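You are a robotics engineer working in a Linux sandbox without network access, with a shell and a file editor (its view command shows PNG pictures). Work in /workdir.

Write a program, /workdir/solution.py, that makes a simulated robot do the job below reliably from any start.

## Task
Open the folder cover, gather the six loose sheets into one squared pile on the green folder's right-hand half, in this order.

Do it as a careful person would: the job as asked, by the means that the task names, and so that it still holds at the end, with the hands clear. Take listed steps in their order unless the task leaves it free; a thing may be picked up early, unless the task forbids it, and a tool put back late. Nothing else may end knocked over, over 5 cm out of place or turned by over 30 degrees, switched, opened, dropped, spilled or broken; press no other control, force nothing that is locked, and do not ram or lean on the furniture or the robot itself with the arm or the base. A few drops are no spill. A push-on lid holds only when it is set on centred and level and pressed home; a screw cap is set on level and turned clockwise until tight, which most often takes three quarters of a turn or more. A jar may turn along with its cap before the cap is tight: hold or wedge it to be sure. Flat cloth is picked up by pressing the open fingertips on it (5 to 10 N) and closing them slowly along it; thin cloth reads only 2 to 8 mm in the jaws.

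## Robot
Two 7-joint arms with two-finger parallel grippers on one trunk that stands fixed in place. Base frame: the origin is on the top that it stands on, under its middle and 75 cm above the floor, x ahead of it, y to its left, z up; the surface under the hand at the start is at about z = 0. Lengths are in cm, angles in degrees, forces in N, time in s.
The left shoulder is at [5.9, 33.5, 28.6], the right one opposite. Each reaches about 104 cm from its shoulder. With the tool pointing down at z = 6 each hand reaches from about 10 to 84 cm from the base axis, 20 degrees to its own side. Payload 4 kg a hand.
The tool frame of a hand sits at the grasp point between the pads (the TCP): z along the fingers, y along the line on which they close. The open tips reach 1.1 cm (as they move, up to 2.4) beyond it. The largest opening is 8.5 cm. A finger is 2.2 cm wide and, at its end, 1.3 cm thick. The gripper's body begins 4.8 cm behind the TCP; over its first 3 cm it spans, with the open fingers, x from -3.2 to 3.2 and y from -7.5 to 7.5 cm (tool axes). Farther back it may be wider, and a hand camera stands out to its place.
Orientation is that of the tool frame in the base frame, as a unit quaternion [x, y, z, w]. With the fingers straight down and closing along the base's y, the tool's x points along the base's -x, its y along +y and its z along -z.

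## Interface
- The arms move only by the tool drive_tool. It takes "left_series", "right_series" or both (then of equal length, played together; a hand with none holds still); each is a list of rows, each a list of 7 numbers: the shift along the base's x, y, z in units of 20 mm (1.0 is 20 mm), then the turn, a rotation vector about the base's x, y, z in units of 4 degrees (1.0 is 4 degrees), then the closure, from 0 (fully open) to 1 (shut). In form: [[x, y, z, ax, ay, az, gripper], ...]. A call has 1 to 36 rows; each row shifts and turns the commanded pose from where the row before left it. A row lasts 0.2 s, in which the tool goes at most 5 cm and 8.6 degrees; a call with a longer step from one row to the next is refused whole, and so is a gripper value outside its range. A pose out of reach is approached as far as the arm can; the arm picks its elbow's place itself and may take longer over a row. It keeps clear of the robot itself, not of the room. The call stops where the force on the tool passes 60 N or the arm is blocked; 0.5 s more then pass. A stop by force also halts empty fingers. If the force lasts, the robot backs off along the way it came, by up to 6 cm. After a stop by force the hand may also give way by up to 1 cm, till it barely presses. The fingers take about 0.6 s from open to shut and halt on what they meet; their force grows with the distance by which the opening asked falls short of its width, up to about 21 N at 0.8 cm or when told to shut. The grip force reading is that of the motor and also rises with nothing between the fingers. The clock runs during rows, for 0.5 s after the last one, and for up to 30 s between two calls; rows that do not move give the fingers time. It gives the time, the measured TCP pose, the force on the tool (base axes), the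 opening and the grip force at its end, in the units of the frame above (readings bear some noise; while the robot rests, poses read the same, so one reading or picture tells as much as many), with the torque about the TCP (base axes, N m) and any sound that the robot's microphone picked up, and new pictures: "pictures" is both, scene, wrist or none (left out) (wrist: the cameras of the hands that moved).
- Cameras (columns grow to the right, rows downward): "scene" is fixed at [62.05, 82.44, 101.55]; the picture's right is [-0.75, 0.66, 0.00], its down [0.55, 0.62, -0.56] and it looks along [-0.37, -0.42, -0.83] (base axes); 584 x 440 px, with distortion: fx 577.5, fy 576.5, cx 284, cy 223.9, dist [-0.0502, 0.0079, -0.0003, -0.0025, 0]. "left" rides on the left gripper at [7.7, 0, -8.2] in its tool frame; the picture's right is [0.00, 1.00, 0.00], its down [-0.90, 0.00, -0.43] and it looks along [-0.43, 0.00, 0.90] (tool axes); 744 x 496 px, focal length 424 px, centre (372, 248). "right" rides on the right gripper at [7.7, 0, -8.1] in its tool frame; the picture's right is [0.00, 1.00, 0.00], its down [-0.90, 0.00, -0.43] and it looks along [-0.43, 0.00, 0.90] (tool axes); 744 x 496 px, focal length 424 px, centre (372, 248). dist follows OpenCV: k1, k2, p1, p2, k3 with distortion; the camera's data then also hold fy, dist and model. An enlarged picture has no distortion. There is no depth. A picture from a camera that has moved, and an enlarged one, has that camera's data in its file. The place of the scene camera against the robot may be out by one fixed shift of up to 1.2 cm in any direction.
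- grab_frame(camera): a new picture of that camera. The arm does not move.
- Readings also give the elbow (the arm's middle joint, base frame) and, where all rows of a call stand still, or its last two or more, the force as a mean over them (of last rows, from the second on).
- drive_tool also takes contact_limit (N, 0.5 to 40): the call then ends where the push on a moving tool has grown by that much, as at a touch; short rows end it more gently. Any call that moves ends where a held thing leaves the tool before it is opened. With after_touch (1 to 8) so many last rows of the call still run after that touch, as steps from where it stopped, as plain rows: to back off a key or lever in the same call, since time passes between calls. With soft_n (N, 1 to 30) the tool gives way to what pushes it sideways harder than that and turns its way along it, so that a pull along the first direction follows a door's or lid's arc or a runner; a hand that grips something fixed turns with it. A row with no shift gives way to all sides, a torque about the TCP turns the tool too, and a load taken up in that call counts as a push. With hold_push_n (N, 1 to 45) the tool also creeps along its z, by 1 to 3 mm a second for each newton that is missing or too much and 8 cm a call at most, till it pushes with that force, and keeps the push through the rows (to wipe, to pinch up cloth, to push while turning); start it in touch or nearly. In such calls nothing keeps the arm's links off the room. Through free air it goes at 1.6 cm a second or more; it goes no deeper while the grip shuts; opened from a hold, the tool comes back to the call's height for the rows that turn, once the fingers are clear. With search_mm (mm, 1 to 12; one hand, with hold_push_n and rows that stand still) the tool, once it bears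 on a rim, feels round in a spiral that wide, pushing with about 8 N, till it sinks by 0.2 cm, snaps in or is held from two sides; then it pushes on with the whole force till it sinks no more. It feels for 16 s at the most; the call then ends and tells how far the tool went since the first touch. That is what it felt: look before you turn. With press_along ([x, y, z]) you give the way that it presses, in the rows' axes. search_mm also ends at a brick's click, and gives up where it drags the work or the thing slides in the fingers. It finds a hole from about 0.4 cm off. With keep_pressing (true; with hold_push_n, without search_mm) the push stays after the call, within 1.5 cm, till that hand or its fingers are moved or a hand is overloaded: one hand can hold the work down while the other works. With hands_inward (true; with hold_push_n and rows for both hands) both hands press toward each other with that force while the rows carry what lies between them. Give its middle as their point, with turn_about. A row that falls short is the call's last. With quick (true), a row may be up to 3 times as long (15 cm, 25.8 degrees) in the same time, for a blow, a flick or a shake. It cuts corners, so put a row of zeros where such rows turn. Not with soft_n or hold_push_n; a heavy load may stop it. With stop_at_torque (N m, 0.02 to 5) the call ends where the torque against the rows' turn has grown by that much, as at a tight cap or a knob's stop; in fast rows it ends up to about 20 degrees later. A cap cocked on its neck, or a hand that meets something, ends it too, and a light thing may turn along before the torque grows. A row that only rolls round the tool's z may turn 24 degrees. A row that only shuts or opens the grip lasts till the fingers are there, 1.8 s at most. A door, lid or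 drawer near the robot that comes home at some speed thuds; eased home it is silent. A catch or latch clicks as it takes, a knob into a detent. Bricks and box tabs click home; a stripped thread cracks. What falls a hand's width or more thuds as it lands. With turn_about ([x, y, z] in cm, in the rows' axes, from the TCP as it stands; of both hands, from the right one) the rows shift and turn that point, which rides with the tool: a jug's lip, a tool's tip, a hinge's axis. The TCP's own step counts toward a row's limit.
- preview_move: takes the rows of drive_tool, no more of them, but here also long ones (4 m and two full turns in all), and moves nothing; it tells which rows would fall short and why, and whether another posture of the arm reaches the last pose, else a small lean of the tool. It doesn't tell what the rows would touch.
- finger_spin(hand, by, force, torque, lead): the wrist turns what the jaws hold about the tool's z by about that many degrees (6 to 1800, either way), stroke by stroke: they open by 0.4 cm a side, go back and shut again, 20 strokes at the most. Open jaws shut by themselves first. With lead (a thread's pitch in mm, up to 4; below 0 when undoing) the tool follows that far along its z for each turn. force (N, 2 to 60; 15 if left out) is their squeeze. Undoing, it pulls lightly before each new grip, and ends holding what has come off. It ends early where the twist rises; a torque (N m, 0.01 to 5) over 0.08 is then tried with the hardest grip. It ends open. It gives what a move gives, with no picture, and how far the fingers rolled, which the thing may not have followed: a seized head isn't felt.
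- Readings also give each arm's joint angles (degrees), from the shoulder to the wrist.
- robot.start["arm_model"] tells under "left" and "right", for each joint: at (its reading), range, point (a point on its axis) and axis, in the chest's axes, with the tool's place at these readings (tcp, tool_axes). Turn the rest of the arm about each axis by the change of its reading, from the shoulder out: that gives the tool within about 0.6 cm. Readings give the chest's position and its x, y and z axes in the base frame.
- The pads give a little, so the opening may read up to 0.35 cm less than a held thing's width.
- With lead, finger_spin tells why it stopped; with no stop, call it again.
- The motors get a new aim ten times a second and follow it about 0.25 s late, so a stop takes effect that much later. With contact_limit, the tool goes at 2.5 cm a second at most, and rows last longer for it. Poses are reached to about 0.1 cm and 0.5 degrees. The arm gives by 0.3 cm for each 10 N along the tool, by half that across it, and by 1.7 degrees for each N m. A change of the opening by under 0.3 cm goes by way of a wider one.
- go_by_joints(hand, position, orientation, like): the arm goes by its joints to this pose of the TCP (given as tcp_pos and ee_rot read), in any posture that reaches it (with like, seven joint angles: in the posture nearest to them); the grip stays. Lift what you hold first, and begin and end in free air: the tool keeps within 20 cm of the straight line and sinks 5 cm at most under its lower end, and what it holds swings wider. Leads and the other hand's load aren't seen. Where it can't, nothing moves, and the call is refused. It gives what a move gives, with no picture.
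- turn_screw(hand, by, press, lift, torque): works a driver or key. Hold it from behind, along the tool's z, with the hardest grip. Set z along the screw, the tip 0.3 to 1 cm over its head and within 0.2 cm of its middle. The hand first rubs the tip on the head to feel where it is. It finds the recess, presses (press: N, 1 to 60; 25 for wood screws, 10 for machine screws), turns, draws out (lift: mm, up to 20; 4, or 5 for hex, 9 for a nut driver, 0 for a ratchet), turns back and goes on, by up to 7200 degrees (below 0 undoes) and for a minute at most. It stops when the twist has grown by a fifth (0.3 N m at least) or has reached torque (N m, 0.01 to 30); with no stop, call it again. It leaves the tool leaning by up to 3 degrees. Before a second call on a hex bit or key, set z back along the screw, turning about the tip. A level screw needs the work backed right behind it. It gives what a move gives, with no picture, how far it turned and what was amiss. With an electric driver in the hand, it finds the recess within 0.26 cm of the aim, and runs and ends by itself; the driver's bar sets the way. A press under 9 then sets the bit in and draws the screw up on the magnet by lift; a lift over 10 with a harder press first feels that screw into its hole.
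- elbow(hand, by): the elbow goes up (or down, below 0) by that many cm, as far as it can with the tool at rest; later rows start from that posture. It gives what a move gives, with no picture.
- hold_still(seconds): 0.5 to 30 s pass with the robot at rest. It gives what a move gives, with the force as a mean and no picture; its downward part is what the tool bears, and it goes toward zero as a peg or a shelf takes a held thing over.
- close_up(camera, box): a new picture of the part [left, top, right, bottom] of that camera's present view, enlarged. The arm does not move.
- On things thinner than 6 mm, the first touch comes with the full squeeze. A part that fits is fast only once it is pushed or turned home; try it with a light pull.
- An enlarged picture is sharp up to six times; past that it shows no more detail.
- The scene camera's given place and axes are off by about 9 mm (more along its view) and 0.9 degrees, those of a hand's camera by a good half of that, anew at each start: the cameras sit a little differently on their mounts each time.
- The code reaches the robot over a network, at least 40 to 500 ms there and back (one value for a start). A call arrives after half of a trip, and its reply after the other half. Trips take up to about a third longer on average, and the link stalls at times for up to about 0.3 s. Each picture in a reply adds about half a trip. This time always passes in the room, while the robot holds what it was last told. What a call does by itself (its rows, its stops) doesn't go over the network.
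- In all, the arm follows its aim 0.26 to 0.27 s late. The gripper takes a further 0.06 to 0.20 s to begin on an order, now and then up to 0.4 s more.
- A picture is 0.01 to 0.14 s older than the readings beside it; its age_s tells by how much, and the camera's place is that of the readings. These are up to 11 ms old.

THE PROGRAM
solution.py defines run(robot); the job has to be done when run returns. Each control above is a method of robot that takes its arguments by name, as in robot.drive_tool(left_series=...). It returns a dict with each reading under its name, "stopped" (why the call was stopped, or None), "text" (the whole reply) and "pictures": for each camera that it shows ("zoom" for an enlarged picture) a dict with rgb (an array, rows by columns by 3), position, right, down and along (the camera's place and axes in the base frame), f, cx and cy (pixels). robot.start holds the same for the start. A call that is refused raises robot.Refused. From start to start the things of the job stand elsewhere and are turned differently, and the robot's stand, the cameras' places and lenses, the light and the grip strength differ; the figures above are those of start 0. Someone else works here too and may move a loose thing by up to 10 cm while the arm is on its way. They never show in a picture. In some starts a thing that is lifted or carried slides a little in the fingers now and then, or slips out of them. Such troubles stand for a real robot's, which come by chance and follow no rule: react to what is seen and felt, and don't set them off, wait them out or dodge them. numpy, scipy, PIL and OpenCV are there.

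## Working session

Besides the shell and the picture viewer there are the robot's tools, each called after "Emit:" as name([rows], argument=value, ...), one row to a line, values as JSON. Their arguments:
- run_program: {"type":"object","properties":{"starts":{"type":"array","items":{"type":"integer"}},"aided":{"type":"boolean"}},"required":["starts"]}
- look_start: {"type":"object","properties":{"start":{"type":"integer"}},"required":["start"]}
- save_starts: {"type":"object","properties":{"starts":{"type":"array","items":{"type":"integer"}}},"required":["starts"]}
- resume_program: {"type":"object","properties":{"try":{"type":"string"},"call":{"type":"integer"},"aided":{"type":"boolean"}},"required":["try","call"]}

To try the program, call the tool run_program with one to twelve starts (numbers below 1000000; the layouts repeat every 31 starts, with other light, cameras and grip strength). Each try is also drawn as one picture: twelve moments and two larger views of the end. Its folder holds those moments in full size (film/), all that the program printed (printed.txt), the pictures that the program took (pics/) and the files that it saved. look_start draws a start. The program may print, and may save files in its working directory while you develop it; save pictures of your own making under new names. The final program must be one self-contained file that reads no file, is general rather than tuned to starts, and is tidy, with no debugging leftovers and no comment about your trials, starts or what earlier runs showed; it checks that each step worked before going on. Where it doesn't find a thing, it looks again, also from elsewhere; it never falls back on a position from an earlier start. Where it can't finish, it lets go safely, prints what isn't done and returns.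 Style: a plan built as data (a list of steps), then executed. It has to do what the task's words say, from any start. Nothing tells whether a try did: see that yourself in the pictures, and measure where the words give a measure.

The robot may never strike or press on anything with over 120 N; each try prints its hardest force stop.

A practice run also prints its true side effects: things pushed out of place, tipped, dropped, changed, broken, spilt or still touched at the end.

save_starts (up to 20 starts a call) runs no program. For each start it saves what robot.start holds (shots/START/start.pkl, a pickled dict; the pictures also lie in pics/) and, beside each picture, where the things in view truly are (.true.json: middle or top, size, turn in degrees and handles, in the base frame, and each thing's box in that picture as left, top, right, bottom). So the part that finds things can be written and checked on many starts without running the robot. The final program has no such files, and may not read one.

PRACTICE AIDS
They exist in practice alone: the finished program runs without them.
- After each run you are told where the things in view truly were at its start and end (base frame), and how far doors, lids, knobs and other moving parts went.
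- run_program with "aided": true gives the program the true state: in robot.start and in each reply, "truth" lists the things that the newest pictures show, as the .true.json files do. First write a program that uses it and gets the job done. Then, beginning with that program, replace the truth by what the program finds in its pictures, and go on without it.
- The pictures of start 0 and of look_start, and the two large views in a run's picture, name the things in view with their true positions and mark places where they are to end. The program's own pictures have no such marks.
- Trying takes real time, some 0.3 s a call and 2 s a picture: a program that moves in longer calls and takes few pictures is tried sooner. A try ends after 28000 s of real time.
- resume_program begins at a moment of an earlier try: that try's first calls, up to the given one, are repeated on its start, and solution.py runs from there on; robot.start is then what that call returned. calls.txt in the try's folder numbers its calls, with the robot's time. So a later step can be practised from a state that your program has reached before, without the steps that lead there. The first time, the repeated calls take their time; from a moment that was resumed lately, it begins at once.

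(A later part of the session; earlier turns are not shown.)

Emit:
run_program(starts=[0,1,9,28,2,13], aided=true)

```text
start 0: the program ran to its end; ended at 39 s after 20 calls; force stops 0; side effects: none; picture: runs/021_start0/film.png
truly, at the start (base frame, cm): folder cover middle [22.9, 60.3, 0.4], turned to -0.3 degrees (shut 0.0, open 180.0); sheet of paper middle [42.8, 31.5, 0.0]; sheet of paper middle [46.6, 16.7, 0.0]; sheet of paper middle [47.9, -4.7, 0.0]; sheet of paper middle [48.2, 5.4, 0.1]; sheet of paper middle [38.0, 23.5, 0.1]; sheet of paper middle [37.9, 2.8, 0.1]; green folder middle [22.3, 60.6, 0.3], turned 154.0 degrees; right monitor screen middle [42.0, -24.8, 25.2], turned to 1.6 degrees (shut 0.0, open 12.0); right monitor dimmer key middle [24.7, -21.9, 11.8], slid to -0.0 (shut 0.0, open 0.2); right monitor brighter key middle [22.5, -21.8, 11.7], slid to -0.0 (shut 0.0, open 0.2); right monitor power key middle [19.9, -21.7, 11.6], slid to -0.0 (shut 0.0, open 0.2); left monitor screen middle [63.6, 65.4, 25.3], turned to 0.0 degrees (shut 0.0, open 12.0)
truly, at the end (base frame, cm): folder cover middle [22.9, 60.3, 0.4], turned to -0.3 degrees (shut 0.0, open 180.0); sheet of paper middle [39.7, 6.6, 0.0]; sheet of paper middle [41.1, 0.2, 0.1]; sheet of paper middle [39.3, -7.9, 0.1]; sheet of paper middle [40.7, -3.3, 0.1]; sheet of paper middle [33.2, 3.1, 0.1]; sheet of paper middle [30.1, -7.6, 0.1]; green folder middle [22.3, 60.6, 0.3], turned 154.0 degrees; keypad zero key middle [70.1, 12.2, 4.1], slid to -0.0 (shut 0.0, open 0.3); right key middle [70.1, 15.5, 4.1], slid to -0.0 (shut 0.0, open 0.3); keypad dot key middle [70.1, 9.4, 4.1], slid to -0.0 (shut 0.0, open 0.3); down key middle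 [70.1, 17.4, 4.1], slid to -0.0 (shut 0.0, open 0.3); left key middle [70.1, 19.3, 4.1], slid to -0.0 (shut 0.0, open 0.3); right ctrl key middle [70.1, 21.9, 4.1], slid to -0.0 (shut 0.0, open 0.3); keypad enter key middle [71.0, 7.5, 3.9], slid to -0.0 (shut 0.0, open 0.3); menu key middle [70.1, 24.2, 4.1], slid to -0.0 (shut 0.0, open 0.3)
truly, parts that move: folder cover turns from 0 (shut) to 180 (open) degrees: -0.3 at the start, -0.3 to -0.3 on the way, -0.3 at the end; right monitor screen turns from 0 (shut) to 12 (open) degrees: 1.6 at the start, 1.6 to 1.6 on the way, 1.6 at the end; right monitor dimmer key slides from 0 (shut) to 2 (open) mm: -0 at the start, -0 to -0 on the way, -0 at the end; right monitor brighter key slides from 0 (shut) to 2 (open) mm: -0 at the start, -0 to -0 on the way, -0 at the end; right monitor power key slides from 0 (shut) to 2 (open) mm: -0 at the start, -0 to -0 on the way, -0 at the end; left monitor screen turns from 0 (shut) to 12 (open) degrees: 0 at the start, 0 to 0 on the way, 0 at the end; right mouse right button slides from 0 (shut) to 1 (open) mm: -0 at the start, -0 to -0 on the way, -0 at the end; right mouse wheel turns from 0 (shut) to 360 (open) degrees: 0 at the start, 0 to 0 on the way, 0 at the end
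log 0

start 1: the program ran to its end; ended at 510 s after 191 calls; force stops 0; side effects: none; picture: runs/021_start1/film.png
truly, at the start (base frame, cm): folder cover middle [23.6, 63.9, 0.4], turned to -0.3 degrees (shut 0.0, open 180.0); sheet of paper middle [47.8, 36.5, 0.0]; sheet of paper middle [51.6, 21.7, 0.0]; sheet of paper middle [52.9, 0.3, 0.0]; sheet of paper middle [53.2, 10.4, 0.1]; sheet of paper middle [43.0, 28.5, 0.1]; sheet of paper middle [42.9, 7.8, 0.1]; green folder middle [23.1, 63.7, 0.3], turned -163.0 degrees; right monitor screen middle [47.0, -19.8, 25.2], turned to 1.6 degrees (shut 0.0, open 12.0); right monitor tilt joint middle [46.8, -22.7, 26.2], turned to 0.0 degrees (shut -5.0, open 22.0); right monitor dimmer key middle [29.7, -16.9, 11.8], slid to -0.0 (shut 0.0, open 0.2); right monitor brighter key middle [27.5, -16.8, 11.7], slid to -0.0 (shut 0.0, open 0.2); right monitor height slide middle [48.0, -24.6, 26.2], slid to 4.67 (shut 0.0, open 10.0); right monitor middle [48.2, -21.9, 17.3], turned 177.0 degrees; paper clip middle [50.3, -16.2, 1.2], turned 177.0 degrees; right mouse cord middle [42.0, -21.4, 1.3]
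truly, at the end (base frame, cm): folder cover middle [40.4, 63.1, 0.3], turned to 179.0 degrees (shut 0.0, open 180.0); sheet of paper middle [32.6, 35.8, 0.2]; sheet of paper middle [32.5, 36.0, 0.2]; sheet of paper middle [33.1, 36.7, 0.4]; sheet of paper middle [33.1, 37.2, 0.4]; sheet of paper middle [33.3, 37.5, 0.5]; sheet of paper middle [33.1, 39.3, 0.6]; green folder middle [34.3, 40.0, 0.3], turned -105.0 degrees; left mouse right button middle [69.0, 52.6, 2.2], slid to -0.0 (shut 0.0, open 0.1); left mouse wheel middle [70.0, 51.3, 1.9], turned to 0.0 degrees (shut 0.0, open 360.0); left mouse left button middle [71.6, 51.0, 2.2], slid to -0.0 (shut 0.0, open 0.1); left computer mouse middle [71.8, 54.0, 1.6], turned -123.0 degrees; ctrl key middle [75.1, 52.9, 4.1], slid to -0.0 (shut 0.0, open 0.3); fn key middle [75.1, 50.5, 4.1], slid to -0.0 (shut 0.0, open 0.3); alt key middle [75.1, 48.1, 4.1], slid to -0.0 (shut 0.0, open 0.3); left monitor screen middle [68.6, 70.4, 25.3], turned to 0.0 degrees (shut 0.0, open 12.0)
truly, parts that move: folder cover turns from 0 (shut) to 180 (open) degrees: -0.3 at the start, -0.3 to -0.3 on the way, -0.3 at the end; right monitor screen turns from 0 (shut) to 12 (open) degrees: 1.6 at the start, 1.6 to 1.6 on the way, 1.6 at the end; right monitor tilt joint turns from -5 (shut) to 22 (open) degrees: 0 at the start, 0 to 0 on the way, 0 at the end; right monitor dimmer key slides from 0 (shut) to 2 (open) mm: -0 at the start, -0 to -0 on the way, -0 at the end; right monitor brighter key slides from 0 (shut) to 2 (open) mm: -0 at the start, -0 to -0 on the way, -0 at the end; right monitor height slide slides from 0 (shut) to 100 (open) mm: 46.7 at the start, 46.7 to 46.7 on the way, 46.7 at the end; left mouse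 right button slides from 0 (shut) to 1 (open) mm: -0 at the start, -0 to -0 on the way, -0 at the end; left mouse wheel turns from 0 (shut) to 360 (open) degrees: 0 at the start, 0 to 0 on the way, 0 at the end
log 5

start 9: the program ran to its end; ended at 43 s after 14 calls; force stops 0; side effects: none; picture: runs/021_start9/film.png
truly, at the start (base frame, cm): folder cover middle [31.5, 40.2, 0.4], turned to -0.3 degrees (shut 0.0, open 180.0); sheet of paper middle [42.8, 11.5, 0.0]; sheet of paper middle [46.6, -3.3, 0.0]; sheet of paper middle [47.9, -24.7, 0.0]; sheet of paper middle [48.2, -14.6, 0.1]; sheet of paper middle [38.0, 3.5, 0.1]; sheet of paper middle [37.9, -17.2, 0.1]; green folder middle [31.5, 40.8, 0.3], turned 90.0 degrees; left monitor power key middle [62.6, 22.7, 12.5], slid to -0.0 (shut 0.0, open 0.2); left monitor brighter key middle [62.4, 25.3, 12.5], slid to -0.0 (shut 0.0, open 0.2); left monitor screen middle [63.5, 45.4, 25.3], turned to 0.0 degrees (shut 0.0, open 12.0); left monitor dimmer key middle [62.3, 27.5, 12.5], slid to -0.0 (shut 0.0, open 0.2)
truly, at the end (base frame, cm): folder cover middle [31.5, 40.2, 0.4], turned to -0.3 degrees (shut 0.0, open 180.0); sheet of paper middle [42.0, 17.4, 0.0]; sheet of paper middle [44.6, 5.2, 0.0]; sheet of paper middle [44.5, -11.2, 0.0]; sheet of paper middle [45.4, -3.4, 0.1]; sheet of paper middle [36.3, 12.4, 0.1]; sheet of paper middle [35.1, -5.8, 0.1]; green folder middle [31.5, 40.8, 0.3], turned 90.0 degrees; left monitor screen middle [63.5, 45.4, 25.3], turned to 0.0 degrees (shut 0.0, open 12.0)
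truly, parts that move: folder cover turns from 0 (shut) to 180 (open) degrees: -0.3 at the start, -0.3 to -0.3 on the way, -0.3 at the end; left monitor power key slides from 0 (shut) to 2 (open) mm: -0 at the start, -0 to -0 on the way, -0 at the end; left monitor brighter key slides from 0 (shut) to 2 (open) mm: -0 at the start, -0 to -0 on the way, -0 at the end; left monitor screen turns from 0 (shut) to 12 (open) degrees: 0 at the start, 0 to 0 on the way, 0 at the end; left monitor dimmer key slides from 0 (shut) to 2 (open) mm: -0 at the start, -0 to -0 on the way, -0 at the end; right mouse right button slides from 0 (shut) to 1 (open) mm: -0 at the start, -0 to -0 on the way, -0 at the end; right mouse left button slides from 0 (shut) to 1 (open) mm: -0 at the start, -0 to -0 on the way, -0 at the end; right monitor screen turns from 0 (shut) to 12 (open) degrees: 1.6 at the start, 1.6 to 1.6 on the way, 1.6 at the end
log 4

start 28: the program ran to its end; ended at 74 s after 22 calls; force stops 0; side effects: none; picture: runs/021_start28/film.png
truly, at the start (base frame, cm): folder cover middle [31.1, 37.6, 0.4], turned to -0.3 degrees (shut 0.0, open 180.0); sheet of paper middle [37.8, 11.5, 0.0]; sheet of paper middle [41.6, -3.3, 0.0]; sheet of paper middle [42.9, -24.7, 0.0]; sheet of paper middle [43.2, -14.6, 0.1]; sheet of paper middle [33.0, 3.5, 0.1]; sheet of paper middle [32.9, -17.2, 0.1]; green folder middle [31.1, 38.2, 0.3], turned 96.0 degrees; left monitor screen middle [58.5, 45.4, 25.3], turned to 0.0 degrees (shut 0.0, open 12.0); left monitor tilt joint middle [61.5, 45.6, 26.2], turned to 1.7 degrees (shut -5.0, open 22.0); left monitor height slide middle [64.2, 46.1, 26.3], slid to 4.82 (shut 0.0, open 10.0); left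 monitor power key middle [57.6, 22.7, 12.5], slid to -0.0 (shut 0.0, open 0.2); left monitor brighter key middle [57.4, 25.3, 12.5], slid to -0.0 (shut 0.0, open 0.2); left monitor dimmer key middle [57.3, 27.5, 12.5], slid to -0.0 (shut 0.0, open 0.2); left monitor middle [62.3, 46.0, 17.3], turned -87.0 degrees; sym key middle [65.1, 6.6, 4.1], slid to -0.0 (shut 0.0, open 0.3)
truly, at the end (base frame, cm): folder cover middle [31.1, 37.6, 0.4], turned to -0.3 degrees (shut 0.0, open 180.0); sheet of paper middle [33.4, 14.0, 0.0]; sheet of paper middle [39.5, 3.8, 0.0]; sheet of paper middle [42.1, -13.1, 0.0]; sheet of paper middle [41.9, -4.8, 0.1]; sheet of paper middle [30.3, 9.2, 0.1]; sheet of paper middle [31.8, -8.2, 0.1]; green folder middle [31.1, 38.2, 0.3], turned 96.0 degrees; left monitor power key middle [57.6, 22.7, 12.5], slid to -0.0 (shut 0.0, open 0.2); left monitor brighter key middle [57.4, 25.3, 12.5], slid to -0.0 (shut 0.0, open 0.2); left monitor dimmer key middle [57.3, 27.5, 12.5], slid to -0.0 (shut 0.0, open 0.2); left mouse right button middle [59.0, 27.6, 2.2], slid to -0.0 (shut 0.0, open 0.1); left mouse wheel middle [60.0, 26.3, 1.9], turned to 0.0 degrees (shut 0.0, open 360.0); right alt key middle [65.1, 9.0, 4.1], slid to -0.0 (shut 0.0, open 0.3); space key middle [65.1, 16.1, 4.1], slid to -0.0 (shut 0.0, open 0.3); left mouse left button middle [61.6, 26.0, 2.2], slid to -0.0 (shut 0.0, open 0.1)
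truly, parts that move: folder cover turns from 0 (shut) to 180 (open) degrees: -0.3 at the start, -0.3 to -0.3 on the way, -0.3 at the end; left monitor screen turns from 0 (shut) to 12 (open) degrees: 0 at the start, 0 to 0 on the way, 0 at the end; left monitor tilt joint turns from -5 (shut) to 22 (open) degrees: 1.7 at the start, 1.7 to 1.7 on the way, 1.7 at the end; left monitor height slide slides from 0 (shut) to 100 (open) mm: 48.2 at the start, 48.2 to 48.2 on the way, 48.2 at the end; left monitor power key slides from 0 (shut) to 2 (open) mm: -0 at the start, -0 to -0 on the way, -0 at the end; left monitor brighter key slides from 0 (shut) to 2 (open) mm: -0 at the start, -0 to -0 on the way, -0 at the end; left monitor dimmer key slides from 0 (shut) to 2 (open) mm: -0 at the start, -0 to -0 on the way, -0 at the end; sym key slides from 0 (shut) to 3 (open) mm: -0 at the start, -0 to -0 on the way, -0 at the end
log 1

start 2: the program ran to its end; ended at 424 s after 165 calls; force stops 0; side effects: none; picture: runs/021_start2/film.png
truly, at the start (base frame, cm): folder cover middle [28.9, 64.9, 0.4], turned to -0.3 degrees (shut 0.0, open 180.0); sheet of paper middle [47.8, 36.5, 0.0]; sheet of paper middle [51.6, 21.7, 0.0]; sheet of paper middle [52.9, 0.3, 0.0]; sheet of paper middle [53.2, 10.4, 0.1]; sheet of paper middle [43.0, 28.5, 0.1]; sheet of paper middle [42.9, 7.8, 0.1]; green folder middle [28.4, 65.2, 0.3], turned 147.0 degrees; right monitor screen middle [47.0, -19.8, 25.2], turned to 1.6 degrees (shut 0.0, open 12.0); right monitor dimmer key middle [29.7, -16.9, 11.8], slid to -0.0 (shut 0.0, open 0.2); right monitor brighter key middle [27.5, -16.8, 11.7], slid to -0.0 (shut 0.0, open 0.2); right monitor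 middle [48.2, -21.9, 17.3], turned 177.0 degrees; left monitor screen middle [68.5, 70.4, 25.3], turned to 0.0 degrees (shut 0.0, open 12.0); left monitor dimmer key middle [67.3, 52.5, 12.5], slid to -0.0 (shut 0.0, open 0.2); left monitor brighter key middle [67.4, 50.3, 12.5], slid to -0.0 (shut 0.0, open 0.2); left monitor power key middle [67.6, 47.7, 12.5], slid to -0.0 (shut 0.0, open 0.2)
truly, at the end (base frame, cm): folder cover middle [40.0, 62.8, 0.3], turned to 179.0 degrees (shut 0.0, open 180.0); sheet of paper middle [34.3, 39.0, 0.1]; sheet of paper middle [34.4, 39.0, 0.2]; sheet of paper middle [34.5, 38.9, 0.2]; sheet of paper middle [34.4, 39.0, 0.3]; sheet of paper middle [34.3, 39.2, 0.3]; sheet of paper middle [34.1, 39.7, 0.4]; green folder middle [34.1, 39.6, 0.3], turned -104.0 degrees; left monitor dimmer key middle [67.3, 52.5, 12.5], slid to -0.0 (shut 0.0, open 0.2); left monitor brighter key middle [67.4, 50.3, 12.5], slid to -0.0 (shut 0.0, open 0.2); left monitor power key middle [67.6, 47.7, 12.5], slid to -0.0 (shut 0.0, open 0.2); left mouse right button middle [69.0, 52.6, 2.2], slid to -0.0 (shut 0.0, open 0.1); left mouse wheel middle [70.0, 51.3, 1.9], turned to 0.0 degrees (shut 0.0, open 360.0); left mouse left button middle [71.6, 51.0, 2.2], slid to -0.0 (shut 0.0, open 0.1); left computer mouse middle [71.8, 54.0, 1.6], turned -123.0 degrees; ctrl key middle [75.1, 52.9, 4.1], slid to -0.0 (shut 0.0, open 0.3)
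truly, parts that move: folder cover turns from 0 (shut) to 180 (open) degrees: -0.3 at the start, -0.3 to -0.3 on the way, -0.3 at the end; right monitor screen turns from 0 (shut) to 12 (open) degrees: 1.6 at the start, 1.6 to 1.6 on the way, 1.6 at the end; right monitor dimmer key slides from 0 (shut) to 2 (open) mm: -0 at the start, -0 to -0 on the way, -0 at the end; right monitor brighter key slides from 0 (shut) to 2 (open) mm: -0 at the start, -0 to -0 on the way, -0 at the end; left monitor screen turns from 0 (shut) to 12 (open) degrees: 0 at the start, 0 to 0 on the way, 0 at the end; left monitor dimmer key slides from 0 (shut) to 2 (open) mm: -0 at the start, -0 to -0 on the way, -0 at the end; left monitor brighter key slides from 0 (shut) to 2 (open) mm: -0 at the start, -0 to -0 on the way, -0 at the end; left monitor power key slides from 0 (shut) to 2 (open) mm: -0 at the start, -0 to -0 on the way, -0 at the end
log 3

start 13: the program ran to its end; ended at 45 s after 14 calls; force stops 0; side effects: none; picture: runs/021_start13/film.png
truly, at the start (base frame, cm): folder cover middle [31.8, 39.6, 0.4], turned to -0.3 degrees (shut 0.0, open 180.0); sheet of paper middle [42.8, 11.5, 0.0]; sheet of paper middle [46.6, -3.3, 0.0]; sheet of paper middle [47.9, -24.7, 0.0]; sheet of paper middle [48.2, -14.6, 0.1]; sheet of paper middle [38.0, 3.5, 0.1]; sheet of paper middle [37.9, -17.2, 0.1]; green folder middle [32.2, 40.1, 0.3], turned 45.0 degrees; left monitor screen middle [63.5, 45.4, 25.3], turned to 0.0 degrees (shut 0.0, open 12.0); left monitor tilt joint middle [66.5, 45.6, 26.2], turned to 1.7 degrees (shut -5.0, open 22.0); left monitor height slide middle [69.2, 46.1, 26.3], slid to 4.82 (shut 0.0, open 10.0);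 left monitor power key middle [62.6, 22.7, 12.5], slid to -0.0 (shut 0.0, open 0.2); left monitor middle [67.3, 46.0, 17.3], turned -87.0 degrees
truly, at the end (base frame, cm): folder cover middle [31.8, 39.6, 0.4], turned to -0.3 degrees (shut 0.0, open 180.0); sheet of paper middle [42.8, 11.5, 0.0]; sheet of paper middle [45.6, 0.7, 0.0]; sheet of paper middle [44.6, -11.2, 0.0]; sheet of paper middle [45.7, -3.8, 0.1]; sheet of paper middle [36.9, 10.0, 0.1]; sheet of paper middle [35.4, -5.9, 0.1]; green folder middle [32.2, 40.1, 0.3], turned 45.0 degrees; left monitor screen middle [63.5, 45.4, 25.3], turned to 0.0 degrees (shut 0.0, open 12.0); left monitor tilt joint middle [66.5, 45.6, 26.2], turned to 1.7 degrees (shut -5.0, open 22.0); left monitor height slide middle [69.2, 46.1, 26.3], slid to 4.82 (shut 0.0, open 10.0); left monitor middle [67.3, 46.0, 17.3], turned -87.0 degrees; left monitor power key middle [62.6, 22.7, 12.5], slid to -0.0 (shut 0.0, open 0.2)
truly, parts that move: folder cover turns from 0 (shut) to 180 (open) degrees: -0.3 at the start, -0.3 to -0.3 on the way, -0.3 at the end; left monitor screen turns from 0 (shut) to 12 (open) degrees: 0 at the start, 0 to 0 on the way, 0 at the end; left monitor tilt joint turns from -5 (shut) to 22 (open) degrees: 1.7 at the start, 1.7 to 1.7 on the way, 1.7 at the end; left monitor height slide slides from 0 (shut) to 100 (open) mm: 48.2 at the start, 48.2 to 48.2 on the way, 48.2 at the end; left monitor power key slides from 0 (shut) to 2 (open) mm: -0 at the start, -0 to -0 on the way, -0 at the end; right monitor screen turns from 0 (shut) to 12 (open) degrees: 1.6 at the start, 1.6 to 1.6 on the way, 1.6 at the end; keypad enter key slides from 0 (shut) to 3 (open) mm: -0 at the start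, -0 to -0 on the way, -0 at the end; keypad dot key slides from 0 (shut) to 3 (open) mm: -0 at the start, -0 to -0 on the way, -0 at the end
log 2
```

```bash
cd /workdir; for k in 0 1 2 4; do grep -h "REFUSED\|unflip\|parked" dev/log$k.txt | cut -c1-420; done; echo; cut -c1-250 dev/log3.txt | grep -v "tilted\|^minded"
```

```text
    parked t12 R [17.14 -0.02 15.89] [ 82.  17.  14. 118.  -6.  46. -65.] L [32.9  43.24 47.2 ] [ -16.   -2.    5.   79.    0.  104. -159.]
REFUSED it found no way there; nothing moved {'left': array([ 36.66,  13.17,   9.  , -89.92,   0.24,   0.08,   0.  ]), 'right': array([  17.14,   -0.02,   15.89, -179.77,   -0.11,    0.23,    0.  ])}
    unflipped t19 R [37.08  5.73 40.02] [ 85.  40.  84.  57. -44. 111. 158.] L [42.35 46.37 40.16] [  11.   11.   40.   79.   -7.   92. -152.]
    parked t31 R [17.08  0.14 16.12] [ 83.  17.  15. 118.  -6.  46. -64.] L [42.35 46.37 40.16] [  11.   11.   40.   79.   -7.   92. -152.]
    parked t74 R [17.02  0.11 16.06] [ 83.  17.  14. 117.  -6.  46. -65.] L [35.19 12.03  8.65] [  41.   27.    7.  121.   -6.   33. -119.]
REFUSED it found no way there; nothing moved {'left': array([ 35.08,  12.07,   9.  , -90.16,   0.  ,  -0.  ,   0.  ]), 'right': array([  17.02,    0.11,   16.06, -179.77,   -0.  ,   -0.11,    0.  ])}
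    parked t12 R [17.05  0.11 16.05] [ 82.  17.  14. 118.  -6.  46. -65.] L [38.65 49.35 38.16] [  -3.    7.   28.   86.   -3.   88. -149.]
    parked t44 R [17.01  0.1  15.99] [ 82.  17.  14. 117.  -6.  46. -65.] L [38.65 49.35 38.16] [  -3.    7.   28.   86.   -3.   88. -149.]
REFUSED it found no way there; nothing moved {'left': array([38.65, 49.35, 38.17,  0.  ,  0.  , -0.11,  0.  ]), 'right': array([  17.01,    0.1 ,   15.99, -179.77,   -0.23,   -0.11,    0.  ])}
    parked t11 R [17.04 -0.03 16.08] [ 82.  17.  14. 118.  -6.  46. -65.] L [30.33 45.1  46.91] [ -31.   -4.   -4.   81.   -0.  104. -153.]
    parked t42 R [17.09 -0.03 16.05] [ 82.  17.  14. 117.  -6.  46. -65.] L [30.33 45.1  46.91] [ -31.   -4.   -4.   81.   -0.  104. -153.]
REFUSED it found no way there; nothing moved {'left': array([30.33, 45.1 , 46.91,  0.  ,  0.11, -0.  ,  0.  ]), 'right': array([  17.09,   -0.03,   16.05, -180.  ,   -0.11,   -0.11,    0.  ])}

{'plus': 1, 'force': 12, 'over': 0.1, 'lean': 0, 'slow': 1, 'turn': 14, 'rate': 0.9, 'arch': 14.4}
start t0 (47.80 36.50 a9.5 z0.1) (51.60 21.70 a12.1 z0.1) (52.90 0.30 a-7.0 z0.1) (53.20 10.40 a2.5 z0.1) (43.00 28.50 a1.9 z0.2) (42.90 7.80 a2.5 z0.2)
start t0 cover -0.3 base [28.4, 65.2] 147.0 0 FL [-0.2  0.  -1.1] FR [-0.1  0.3 -0.2]
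    parked t11 R [16.97  0.05 16.04] [ 84.  17.  15. 118.  -6.  46. -64.] L [33.01 49.79 38.79] [ -29.    0.    3.   91.    0.   88. -148.]
swept [48.25 43.75] by [-11.25 -29.75] t26 (36.65 6.85 a9.7 z0.1) (42.88 1.65 a24.7 z0.1) (52.88 -3.42 a-3.4 z0.1) (50.57 2.65 a24.3 z0.2) (33.05 1.98 a2.2 z0.2) (42.15 -0.82 a15.9 z0.3)
swept [ 43.25 -10.25] by [-6.25  9.5 ] t36 (30.40 16.40 a9.5 z0.1) (36.60 11.15 a24.7 z0.1) (46.62 6.10 a-3.5 z0.1) (44.32 12.15 a24.3 z0.2) (26.75 11.53 a2.2 z0.2) (35.85 8.72 a15.7 z0.3)
swept [37.  24.5] by [ 0.   -9.75] t46 (30.40 6.70 a9.5 z0.1) (36.60 1.45 a24.7 z0.1) (46.65 -3.02 a-3.2 z0.1) (44.30 2.95 a24.7 z0.2) (26.78 2.10 a2.9 z0.2) (35.90 -0.58 a16.6 z0.3)
swept [ 37.25 -10.  ] by [-0.25  9.5 ] t55 (30.15 16.35 a9.3 z0.1) (36.35 11.10 a24.5 z0.1) (46.40 6.60 a-3.3 z0.1) (44.05 12.60 a24.5 z0.2) (26.52 11.78 a2.8 z0.2) (35.67 9.05 a16.4 z0.3)
swept [37.  24.5] by [ 0.  -9.5] t65 (30.10 6.82 a9.6 z0.1) (36.35 1.57 a24.6 z0.1) (46.42 -2.88 a-3.2 z0.1) (44.10 3.13 a24.6 z0.2) (26.52 2.25 a2.9 z0.2) (35.67 -0.45 a16.4 z0.3)
steered by 113 t99 cover -0.3 base [34.5, 40.6] -112.0 0 FL [ 0.9  0.2 -0.5] FR [ 0.  -0.8 -0.3]
steered by 12 t111 cover -0.3 base [34.1, 39.9] -102.0 0 FL [ 0.4  0.1 -0.3] FR [-0.8  0.7 -0.1]
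    lifter t120 R [20.92 30.7   9.58] [ 83.  51.  12.  68. -13.  52. -80.] L [34.3  54.71  1.03] [-36.  38.   2. 124.  -2.  18. -38.]
in t128 cover -0.3 base [34.5, 40.8] -104.0 0 FL [-0.7  1.2  4.8] FR [-1.5 -6.4  2.5]
up t130 cover 1.8 base [34.6, 40.9] -104.0 0 FL [1.2 2.9 4.1] FR [-2.2 -5.4  0.3]
    70 t143 R [24.44 47.74 24.11] [ 81.  48.   9.  63. -18.  23. -76.] L [42.88 53.2  33.91] [-38.  16. -13.  83.   4.  82.  37.]
70 t143 cover 67.9 base [34.7, 41.3] -104.0 0 FL [ 0.  -0.4  0.9] FR [-0.8 -0.5 -0.2]
open t158 cover 179.0 base [34.1, 39.6] -104.0 0 FL [-0.7  1.1  0.7] FR [-0.2 -0.1 -0.2]
STOP stopped in row 5 (right hand): the held thing left the tool; the commanded pose is now the measured one {'left': array([ 36.6,  22.1,   2.3, -89.8,  -0.2,  -0.1,   0.6]), 'right': array([ 36.8, -17.3,   4.6, -89.2,   0.3,   0.2,   0.6])}
    yfence t181 R [ 36.84 -17.27   4.56] [ 75.  62.  82. 127. -70.  68. 136.] L [36.65 22.08  2.27] [  20.   34.    1.  129.   -2.   16. -107.]
spread Y t190 (30.45 6.83 a0.9 z2.2) (37.58 7.05 a14.0 z4.3) (47.05 4.53 a-4.8 z4.3) (45.05 7.85 a12.5 z5.4) (25.70 7.33 a-1.1 z5.0) (35.35 6.60 a2.5 z5.5)
STOP stopped in row 4 (right hand): the held thing left the tool; the commanded pose is now the measured one {'left': array([ 36.5,  18.4,   1.1, -89.7,   0.2,  -0. ,   0. ]), 'right': array([ 36.4,  -4.9,   1.1, -89.6,   0.6,   0.4,   0. ])}
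x plain t227 (35.70 5.85 a0.2 z0.1) (35.75 5.63 a23.2 z0.9) (38.42 5.13 a-0.7 z0.9) (36.55 8.28 a15.7 z2.3) (35.30 6.68 a0.3 z2.4) (38.65 7.20 a0.0 z2.8)
spread 0 t241 (36.95 6.32 a-1.5 z2.1) (36.92 6.05 a17.0 z4.4) (37.95 5.97 a-2.2 z4.6) (37.05 8.78 a10.4 z4.6) (36.57 7.20 a0.0 z4.8) (38.30 7.87 a0.7 z4.9)
spread 90 t276 (35.45 6.95 a0.2 z1.8) (35.85 6.90 a2.3 z2.0) (38.12 6.85 a-1.5 z2.1) (36.82 7.05 a1.4 z2.2) (35.80 6.95 a-0.2 z2.2) (37.65 7.05 a0.6 z2.7)
plain 0 t307 (36.90 7.05 a-0.2 z0.1) (37.17 7.03 a2.2 z0.6) (37.58 6.82 a-1.4 z0.8) (37.08 6.95 a1.4 z1.1) (36.90 7.05 a-0.2 z1.1) (37.55 7.25 a-0.2 z1.2)
plain 90 t338 (36.70 7.00 a-0.4 z0.1) (36.97 7.00 a1.9 z0.6) (37.35 6.90 a-1.2 z0.7) (36.80 6.95 a1.4 z0.7) (36.68 7.00 a0.0 z0.8) (37.38 7.00 a0.0 z0.9)
free t341 (36.65 7.00 a-0.8 z0.1) (36.92 6.97 a1.6 z0.5) (37.35 6.95 a-1.0 z0.6) (36.80 7.00 a1.2 z0.6) (36.68 7.05 a-0.2 z0.7) (37.35 7.05 a-0.2 z0.7)
arched t369 F [34.1, 39.6] -104.0 (10.87 -30.78 a13.6 z0.0-0.1) (10.91 -30.83 a15.9 z0.0-1.0) (11.01 -30.93 a13.3 z0.1-1.1) (10.91 -30.85 a15.3 z0.2-1.2) (10.80 -30.83 a13.9 z0.2-1.2) (10.97 -30.76 a14.0 z0.2-1.2)
near t373 F [34.1, 39.6] -104.0 (7.78 -26.87 a14.2 z0.0-3.8) (7.85 -26.85 a16.3 z0.0-4.0) (7.95 -26.93 a13.8 z0.1-4.1) (7.83 -26.85 a15.7 z0.2-4.2) (7.76 -26.77 a14.2 z0.2-4.3) (7.79 -26.81 a14.4 z0.2-4.4)
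entered t377 F [34.1, 39.6] -104.0 (6.69 -21.75 a14.7 z0.0-2.8) (6.71 -21.75 a16.5 z0.0-3.1) (6.80 -21.80 a14.0 z0.1-3.2) (6.68 -21.73 a16.0 z0.2-3.3) (6.62 -21.69 a14.6 z0.2-3.3) (6.61 -21.64 a14.8 z0.2-3.4)
flat t380 F [34.1, 39.6] -104.0 (6.43 -21.64 a14.2 z0.0-0.6) (6.57 -21.60 a16.1 z0.0-0.7) (6.68 -21.63 a14.0 z0.1-0.8) (6.55 -21.61 a15.7 z0.1-0.9) (6.41 -21.59 a14.4 z0.2-0.9) (6.45 -21.53 a14.6 z0.2-1.0)
    dragged t418 R [26.43 33.74  1.36] [ 81.  73.  30.  37. -30.  75.  13.] L [41.17 54.96  1.17] [-30.  41.   2. 113.  -3.  26. -41.]
dragged t419 F [34.1, 39.6] -104.0 (0.31 -0.52 a-2.5 z0.1-0.4) (0.44 -0.51 a-0.6 z0.1-0.6) (0.50 -0.55 a-2.8 z0.2-0.7) (0.40 -0.47 a-1.0 z0.3-0.7) (0.27 -0.35 a-2.0 z0.3-0.8) (0.03 0.08 a0.3 z0.3-0.8)
    parked t424 R [17.07  0.06 16.02] [ 83.  17.  15. 118.  -6.  46. -64.] L [41.18 54.81  8.7 ] [-30.  32.   3. 111.  -3.  38. -41.]
end t424 F [34.1, 39.6] -104.0 (0.31 -0.52 a-2.5 z0.1-0.4) (0.44 -0.51 a-0.6 z0.1-0.6) (0.50 -0.55 a-2.8 z0.2-0.7) (0.40 -0.47 a-1.0 z0.3-0.7) (0.27 -0.35 a-2.0 z0.3-0.8) (0.03 0.08 a0.3 z0.3-0.8)
```

```bash
cd /workdir; cut -c1-250 dev/log5.txt | grep -v "tilted\|^minded\|parked\|lifter\|   70"; for s in 0 9 13 28; do tail -2 runs/021_start$s/calls.txt | cut -c1-300; done; grep go_by runs/021_start2/calls.txt | head -3 | cut -c1-300; for k in 0 1 2 4; do grep -h "swept" dev/log$k.txt | cut -c1-220; done
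```

```text
{'plus': 1, 'force': 18, 'over': 0.1, 'lean': 5, 'slow': 2, 'turn': 8, 'rate': 0.9, 'arch': 14.4}
start t0 (47.80 36.50 a9.5 z0.1) (51.60 21.68 a12.0 z0.1) (52.90 0.30 a-7.0 z0.1) (53.20 10.38 a2.4 z0.1) (43.00 28.50 a1.9 z0.2) (42.90 7.77 a2.4 z0.2)
start t0 cover -0.3 base [23.1, 63.7] -163.0 0 FL [ 0.  -0.1  0.4] FR [0.  1.1 0.1]
swept [48.25 43.75] by [-11.25 -29.75] t28 (36.52 6.85 a9.7 z0.1) (42.88 1.80 a25.1 z0.1) (52.85 -3.40 a-3.3 z0.1) (50.53 2.65 a24.6 z0.2) (33.10 2.15 a2.5 z0.2) (42.10 -0.80 a16.0 z0.3)
swept [ 43.5  -10.25] by [-6.5  9.5] t40 (30.00 16.35 a9.7 z0.1) (36.33 11.30 a25.1 z0.1) (46.33 6.10 a-3.3 z0.1) (43.95 12.15 a24.7 z0.2) (26.55 11.65 a2.5 z0.2) (35.57 8.70 a16.0 z0.3)
swept [37.   24.75] by [ 0.   -9.75] t51 (29.90 6.65 a9.7 z0.1) (36.28 1.65 a25.3 z0.1) (46.33 -2.97 a-3.0 z0.1) (43.90 3.00 a25.1 z0.2) (26.50 2.28 a3.2 z0.2) (35.57 -0.60 a16.6 z0.3)
swept [ 36.75 -10.  ] by [0.25 9.5 ] t62 (30.12 16.30 a9.5 z0.1) (36.50 11.22 a25.0 z0.1) (46.52 6.60 a-3.1 z0.1) (44.12 12.60 a24.9 z0.2) (26.70 11.90 a3.1 z0.2) (35.75 9.03 a16.5 z0.3)
swept [37.  24.5] by [ 0.  -9.5] t73 (30.10 6.72 a9.4 z0.1) (36.42 1.68 a25.0 z0.1) (46.47 -2.95 a-3.1 z0.1) (44.10 3.05 a24.8 z0.2) (26.65 2.37 a3.0 z0.2) (35.73 -0.50 a16.6 z0.3)
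steered by 63 t103 cover -0.3 base [34.0, 40.2] -104.0 0 FL [0.3 0.2 0.5] FR [-1.   0.2  0.1]
steered by 4 t113 cover -0.3 base [33.8, 39.8] -104.0 0 FL [0.  0.2 0.9] FR [ 0.3  0.  -0.7]
steered by 4 t122 cover -0.3 base [33.8, 40.1] -103.0 0 FL [ 0.6 -0.6  0.8] FR [-0.6 -0.8  0.4]
steered by 3 t130 cover -0.3 base [33.8, 40.1] -103.0 0 FL [-0.2  0.4 -0.4] FR [-0.7 -1.   0. ]
steered by 3 t139 cover -0.3 base [34.0, 39.9] -103.0 0 FL [0.5 0.5 0.8] FR [ 0.1 -0.3  0.1]
steered by 3 t147 cover -0.3 base [34.0, 39.9] -103.0 0 FL [-0.1 -0.7  0.6] FR [-0.3 -0.5 -0.7]
in t166 cover -0.3 base [34.5, 40.9] -105.0 0 FL [0.  2.  5.5] FR [-1.2 -3.3  2.7]
up t169 cover 1.8 base [34.5, 41.0] -105.0 0 FL [1.4 3.8 4.3] FR [-0.1 -4.2  0.6]
70 t185 cover 67.5 base [34.7, 41.3] -105.0 0 FL [-0.6  0.   0. ] FR [ 0.1  0.5 -0.6]
open t200 cover 179.0 base [34.1, 39.9] -105.0 0 FL [-0.6  0.6  0.3] FR [ 0.  -0.7 -0.4]
    yfence t226 R [ 36.97 -16.74   3.47] [ 80.  65.  81. 123. -67.  65. 126.] L [36.64 21.83  2.36] [  27.   35.    4.  128.    6.   20. -120.]
spread Y t242 (31.30 7.00 a0.6 z3.2) (38.42 6.92 a16.6 z5.4) (47.00 2.92 a-6.9 z5.7) (45.35 7.97 a14.0 z6.4) (26.32 7.57 a-1.5 z5.5) (35.08 6.03 a7.1 z6.6)
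x plain t281 (35.85 5.65 a-0.2 z0.1) (35.77 6.15 a21.9 z2.3) (38.58 3.35 a0.2 z2.4) (37.70 8.27 a20.1 z2.6) (35.52 7.00 a0.4 z2.7) (38.18 6.00 a4.1 z2.9)
spread 0 t300 (36.45 4.83 a-5.9 z4.0) (35.38 5.90 a16.4 z5.7) (36.83 2.60 a-5.4 z5.7) (36.52 7.55 a16.3 z6.0) (35.45 5.97 a-3.4 z6.0) (37.25 4.95 a0.4 z6.0)
spread 90 t353 (36.27 7.02 a-3.0 z1.5) (36.42 6.92 a5.2 z1.7) (37.48 6.05 a-5.2 z1.8) (36.97 6.67 a0.3 z1.9) (36.00 6.68 a-0.1 z2.0) (37.83 6.73 a0.1 z2.3)
plain 0 t386 (36.90 6.05 a-3.9 z0.2) (37.10 5.90 a4.5 z0.9) (37.58 5.00 a-4.7 z1.2) (37.22 5.73 a0.5 z1.5) (36.70 5.97 a-0.9 z1.5) (37.97 5.93 a-0.3 z1.5)
STOP stopped in row 4 (right hand): the held thing left the tool; the commanded pose is now the measured one {'left': array([53.8,  7. ,  1.2, -0.5, -4.7, -0. ,  0. ]), 'right': array([  20.4,    7. ,    1.2, -180. ,   -4.9,    0.1,    0. ])}
plain 90 t418 (36.10 7.38 a-2.2 z0.3) (36.23 7.33 a6.3 z0.9) (36.43 6.83 a-1.1 z1.0) (36.05 7.18 a2.6 z1.2) (35.70 7.38 a0.9 z1.2) (36.67 7.35 a1.4 z1.2)
STOP stopped in row 4 (left hand): the held thing left the tool; the commanded pose is now the measured one {'left': array([ 37. ,  19.2,   1.1, -90.2,   4.7,   0. ,   0. ]), 'right': array([ 37.1,  -5.3,   1.3, -89.6,  -4.7,  -0.5,   0. ])}
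free t422 (36.42 6.85 a-2.5 z0.2) (36.60 6.77 a5.9 z0.8) (36.82 6.25 a-1.0 z0.9) (36.42 6.57 a2.4 z1.0) (36.10 6.80 a0.8 z1.0) (37.08 6.75 a1.4 z1.0)
arched t451 F [34.1, 39.9] -105.0 (11.58 -31.35 a11.8 z0.0-0.2) (11.75 -31.38 a20.2 z0.0-0.8) (12.12 -31.80 a13.3 z0.1-0.9) (11.65 -31.61 a16.7 z0.3-1.0) (11.35 -31.43 a15.0 z0.3-1.0) (12.13 -31.25 a15.3 z0.4-1.0)
near t456 F [34.1, 39.9] -105.0 (8.11 -27.64 a12.9 z0.0-4.5) (7.83 -27.56 a21.0 z0.0-5.0) (8.17 -28.07 a13.6 z0.0-5.1) (7.91 -27.77 a17.2 z0.1-5.2) (7.84 -27.61 a15.9 z0.2-5.2) (8.12 -27.59 a16.9 z0.2-6.4)
entered t461 F [34.2, 39.9] -105.0 (7.04 -24.33 a12.3 z0.0-2.8) (6.68 -24.35 a14.6 z0.0-2.8) (6.76 -23.48 a11.9 z0.1-2.9) (6.56 -23.12 a14.9 z0.2-3.0) (6.50 -22.82 a13.7 z0.2-3.1) (6.57 -22.39 a16.1 z0.2-4.5)
flat t464 F [34.3, 40.0] -105.0 (6.84 -24.77 a11.1 z0.0-0.2) (6.69 -24.66 a13.3 z0.1-0.8) (6.83 -23.77 a10.6 z0.1-0.9) (6.55 -23.40 a13.6 z0.1-1.0) (6.50 -23.10 a12.5 z0.2-1.0) (6.53 -22.73 a15.2 z0.2-1.1)
    dragged t502 R [26.   34.32  1.34] [ 81.  74.  31.  35. -30.  76.  12.] L [41.35 54.94  1.26] [-31.  41.   2. 113.  -2.  26. -41.]
dragged t504 F [34.3, 40.0] -105.0 (-0.61 -4.49 a-11.0 z0.0-0.8) (-0.73 -4.31 a-8.8 z0.1-0.9) (-0.30 -3.52 a-11.4 z0.1-1.1) (-0.41 -3.01 a-8.2 z0.2-1.1) (-0.33 -2.73 a-9.3 z0.3-1.2) (-0.92 -1.02 a0.2 z0.3-1.3)
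end t509 F [34.3, 40.0] -105.0 (-0.61 -4.49 a-11.0 z0.0-0.8) (-0.73 -4.31 a-8.8 z0.1-0.9) (-0.30 -3.52 a-11.4 z0.1-1.1) (-0.41 -3.01 a-8.2 z0.2-1.1) (-0.33 -2.73 a-9.3 z0.3-1.2) (-0.92 -1.02 a0.2 z0.3-1.3)
18 38.8 s grab_frame
19 39.1 s grab_frame
12 42.1 s grab_frame
13 42.4 s grab_frame
12 44.0 s grab_frame
13 44.4 s grab_frame
20 73.8 s grab_frame
21 74.0 s grab_frame
4 11.0 s go_by_joints
6 15.6 s go_by_joints
13 29.2 s go_by_joints
swept [ 43.5  -11.25] by [-7.25 11.12] t24 (42.10 33.12 a8.8 z0.1) (43.50 21.40 a4.8 z0.1) (40.60 6.47 a-7.1 z0.1) (42.38 13.50 a-2.3 z0.2) (35.55 29.65 a-6.0 z0.2) (31.80 11.90 a-1.5 z0.2)
swept [38.75 39.75] by [ -2.5  -26.62] t39 (39.70 6.57 a8.8 z0.1) (41.12 0.25 a7.5 z0.1) (39.28 -7.93 a-3.4 z0.1) (40.70 -3.30 a1.5 z0.2) (33.15 3.10 a-6.0 z0.3) (30.05 -7.60 a1.5 z0.3)
swept [38.25 18.75] by [-3.25 -6.75] t42 (34.40 4.80 a9.5 z0.1) (40.23 -5.62 a15.7 z0.1) (42.90 -26.90 a-3.3 z0.1) (42.52 -16.77 a6.3 z0.1) (31.25 0.07 a2.2 z0.2) (32.40 -20.05 a6.2 z0.2)
swept [ 37. -34.] by [-0.91 13.97] t74 (33.35 14.05 a11.5 z0.1) (39.50 3.80 a17.6 z0.1) (42.08 -13.15 a-3.3 z0.1) (41.92 -4.85 a7.0 z0.2) (30.35 9.25 a4.3 z0.2) (31.85 -8.25 a7.0 z0.2)
swept [ 43.5  -31.25] by [-3.34 13.6 ] t44 (42.80 11.50 a9.5 z0.1) (45.62 0.73 a10.0 z0.1) (44.58 -11.25 a-7.5 z0.1) (45.75 -3.85 a0.6 z0.2) (36.85 10.05 a0.6 z0.2) (35.45 -5.85 a0.6 z0.2)
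swept [ 43.5  -31.25] by [-3.34 13.6 ] t42 (41.95 17.40 a7.1 z0.1) (44.60 5.22 a9.4 z0.1) (44.55 -11.15 a-7.1 z0.1) (45.43 -3.38 a1.6 z0.2) (36.35 12.45 a-0.6 z0.2) (35.05 -5.85 a1.7 z0.2)
```

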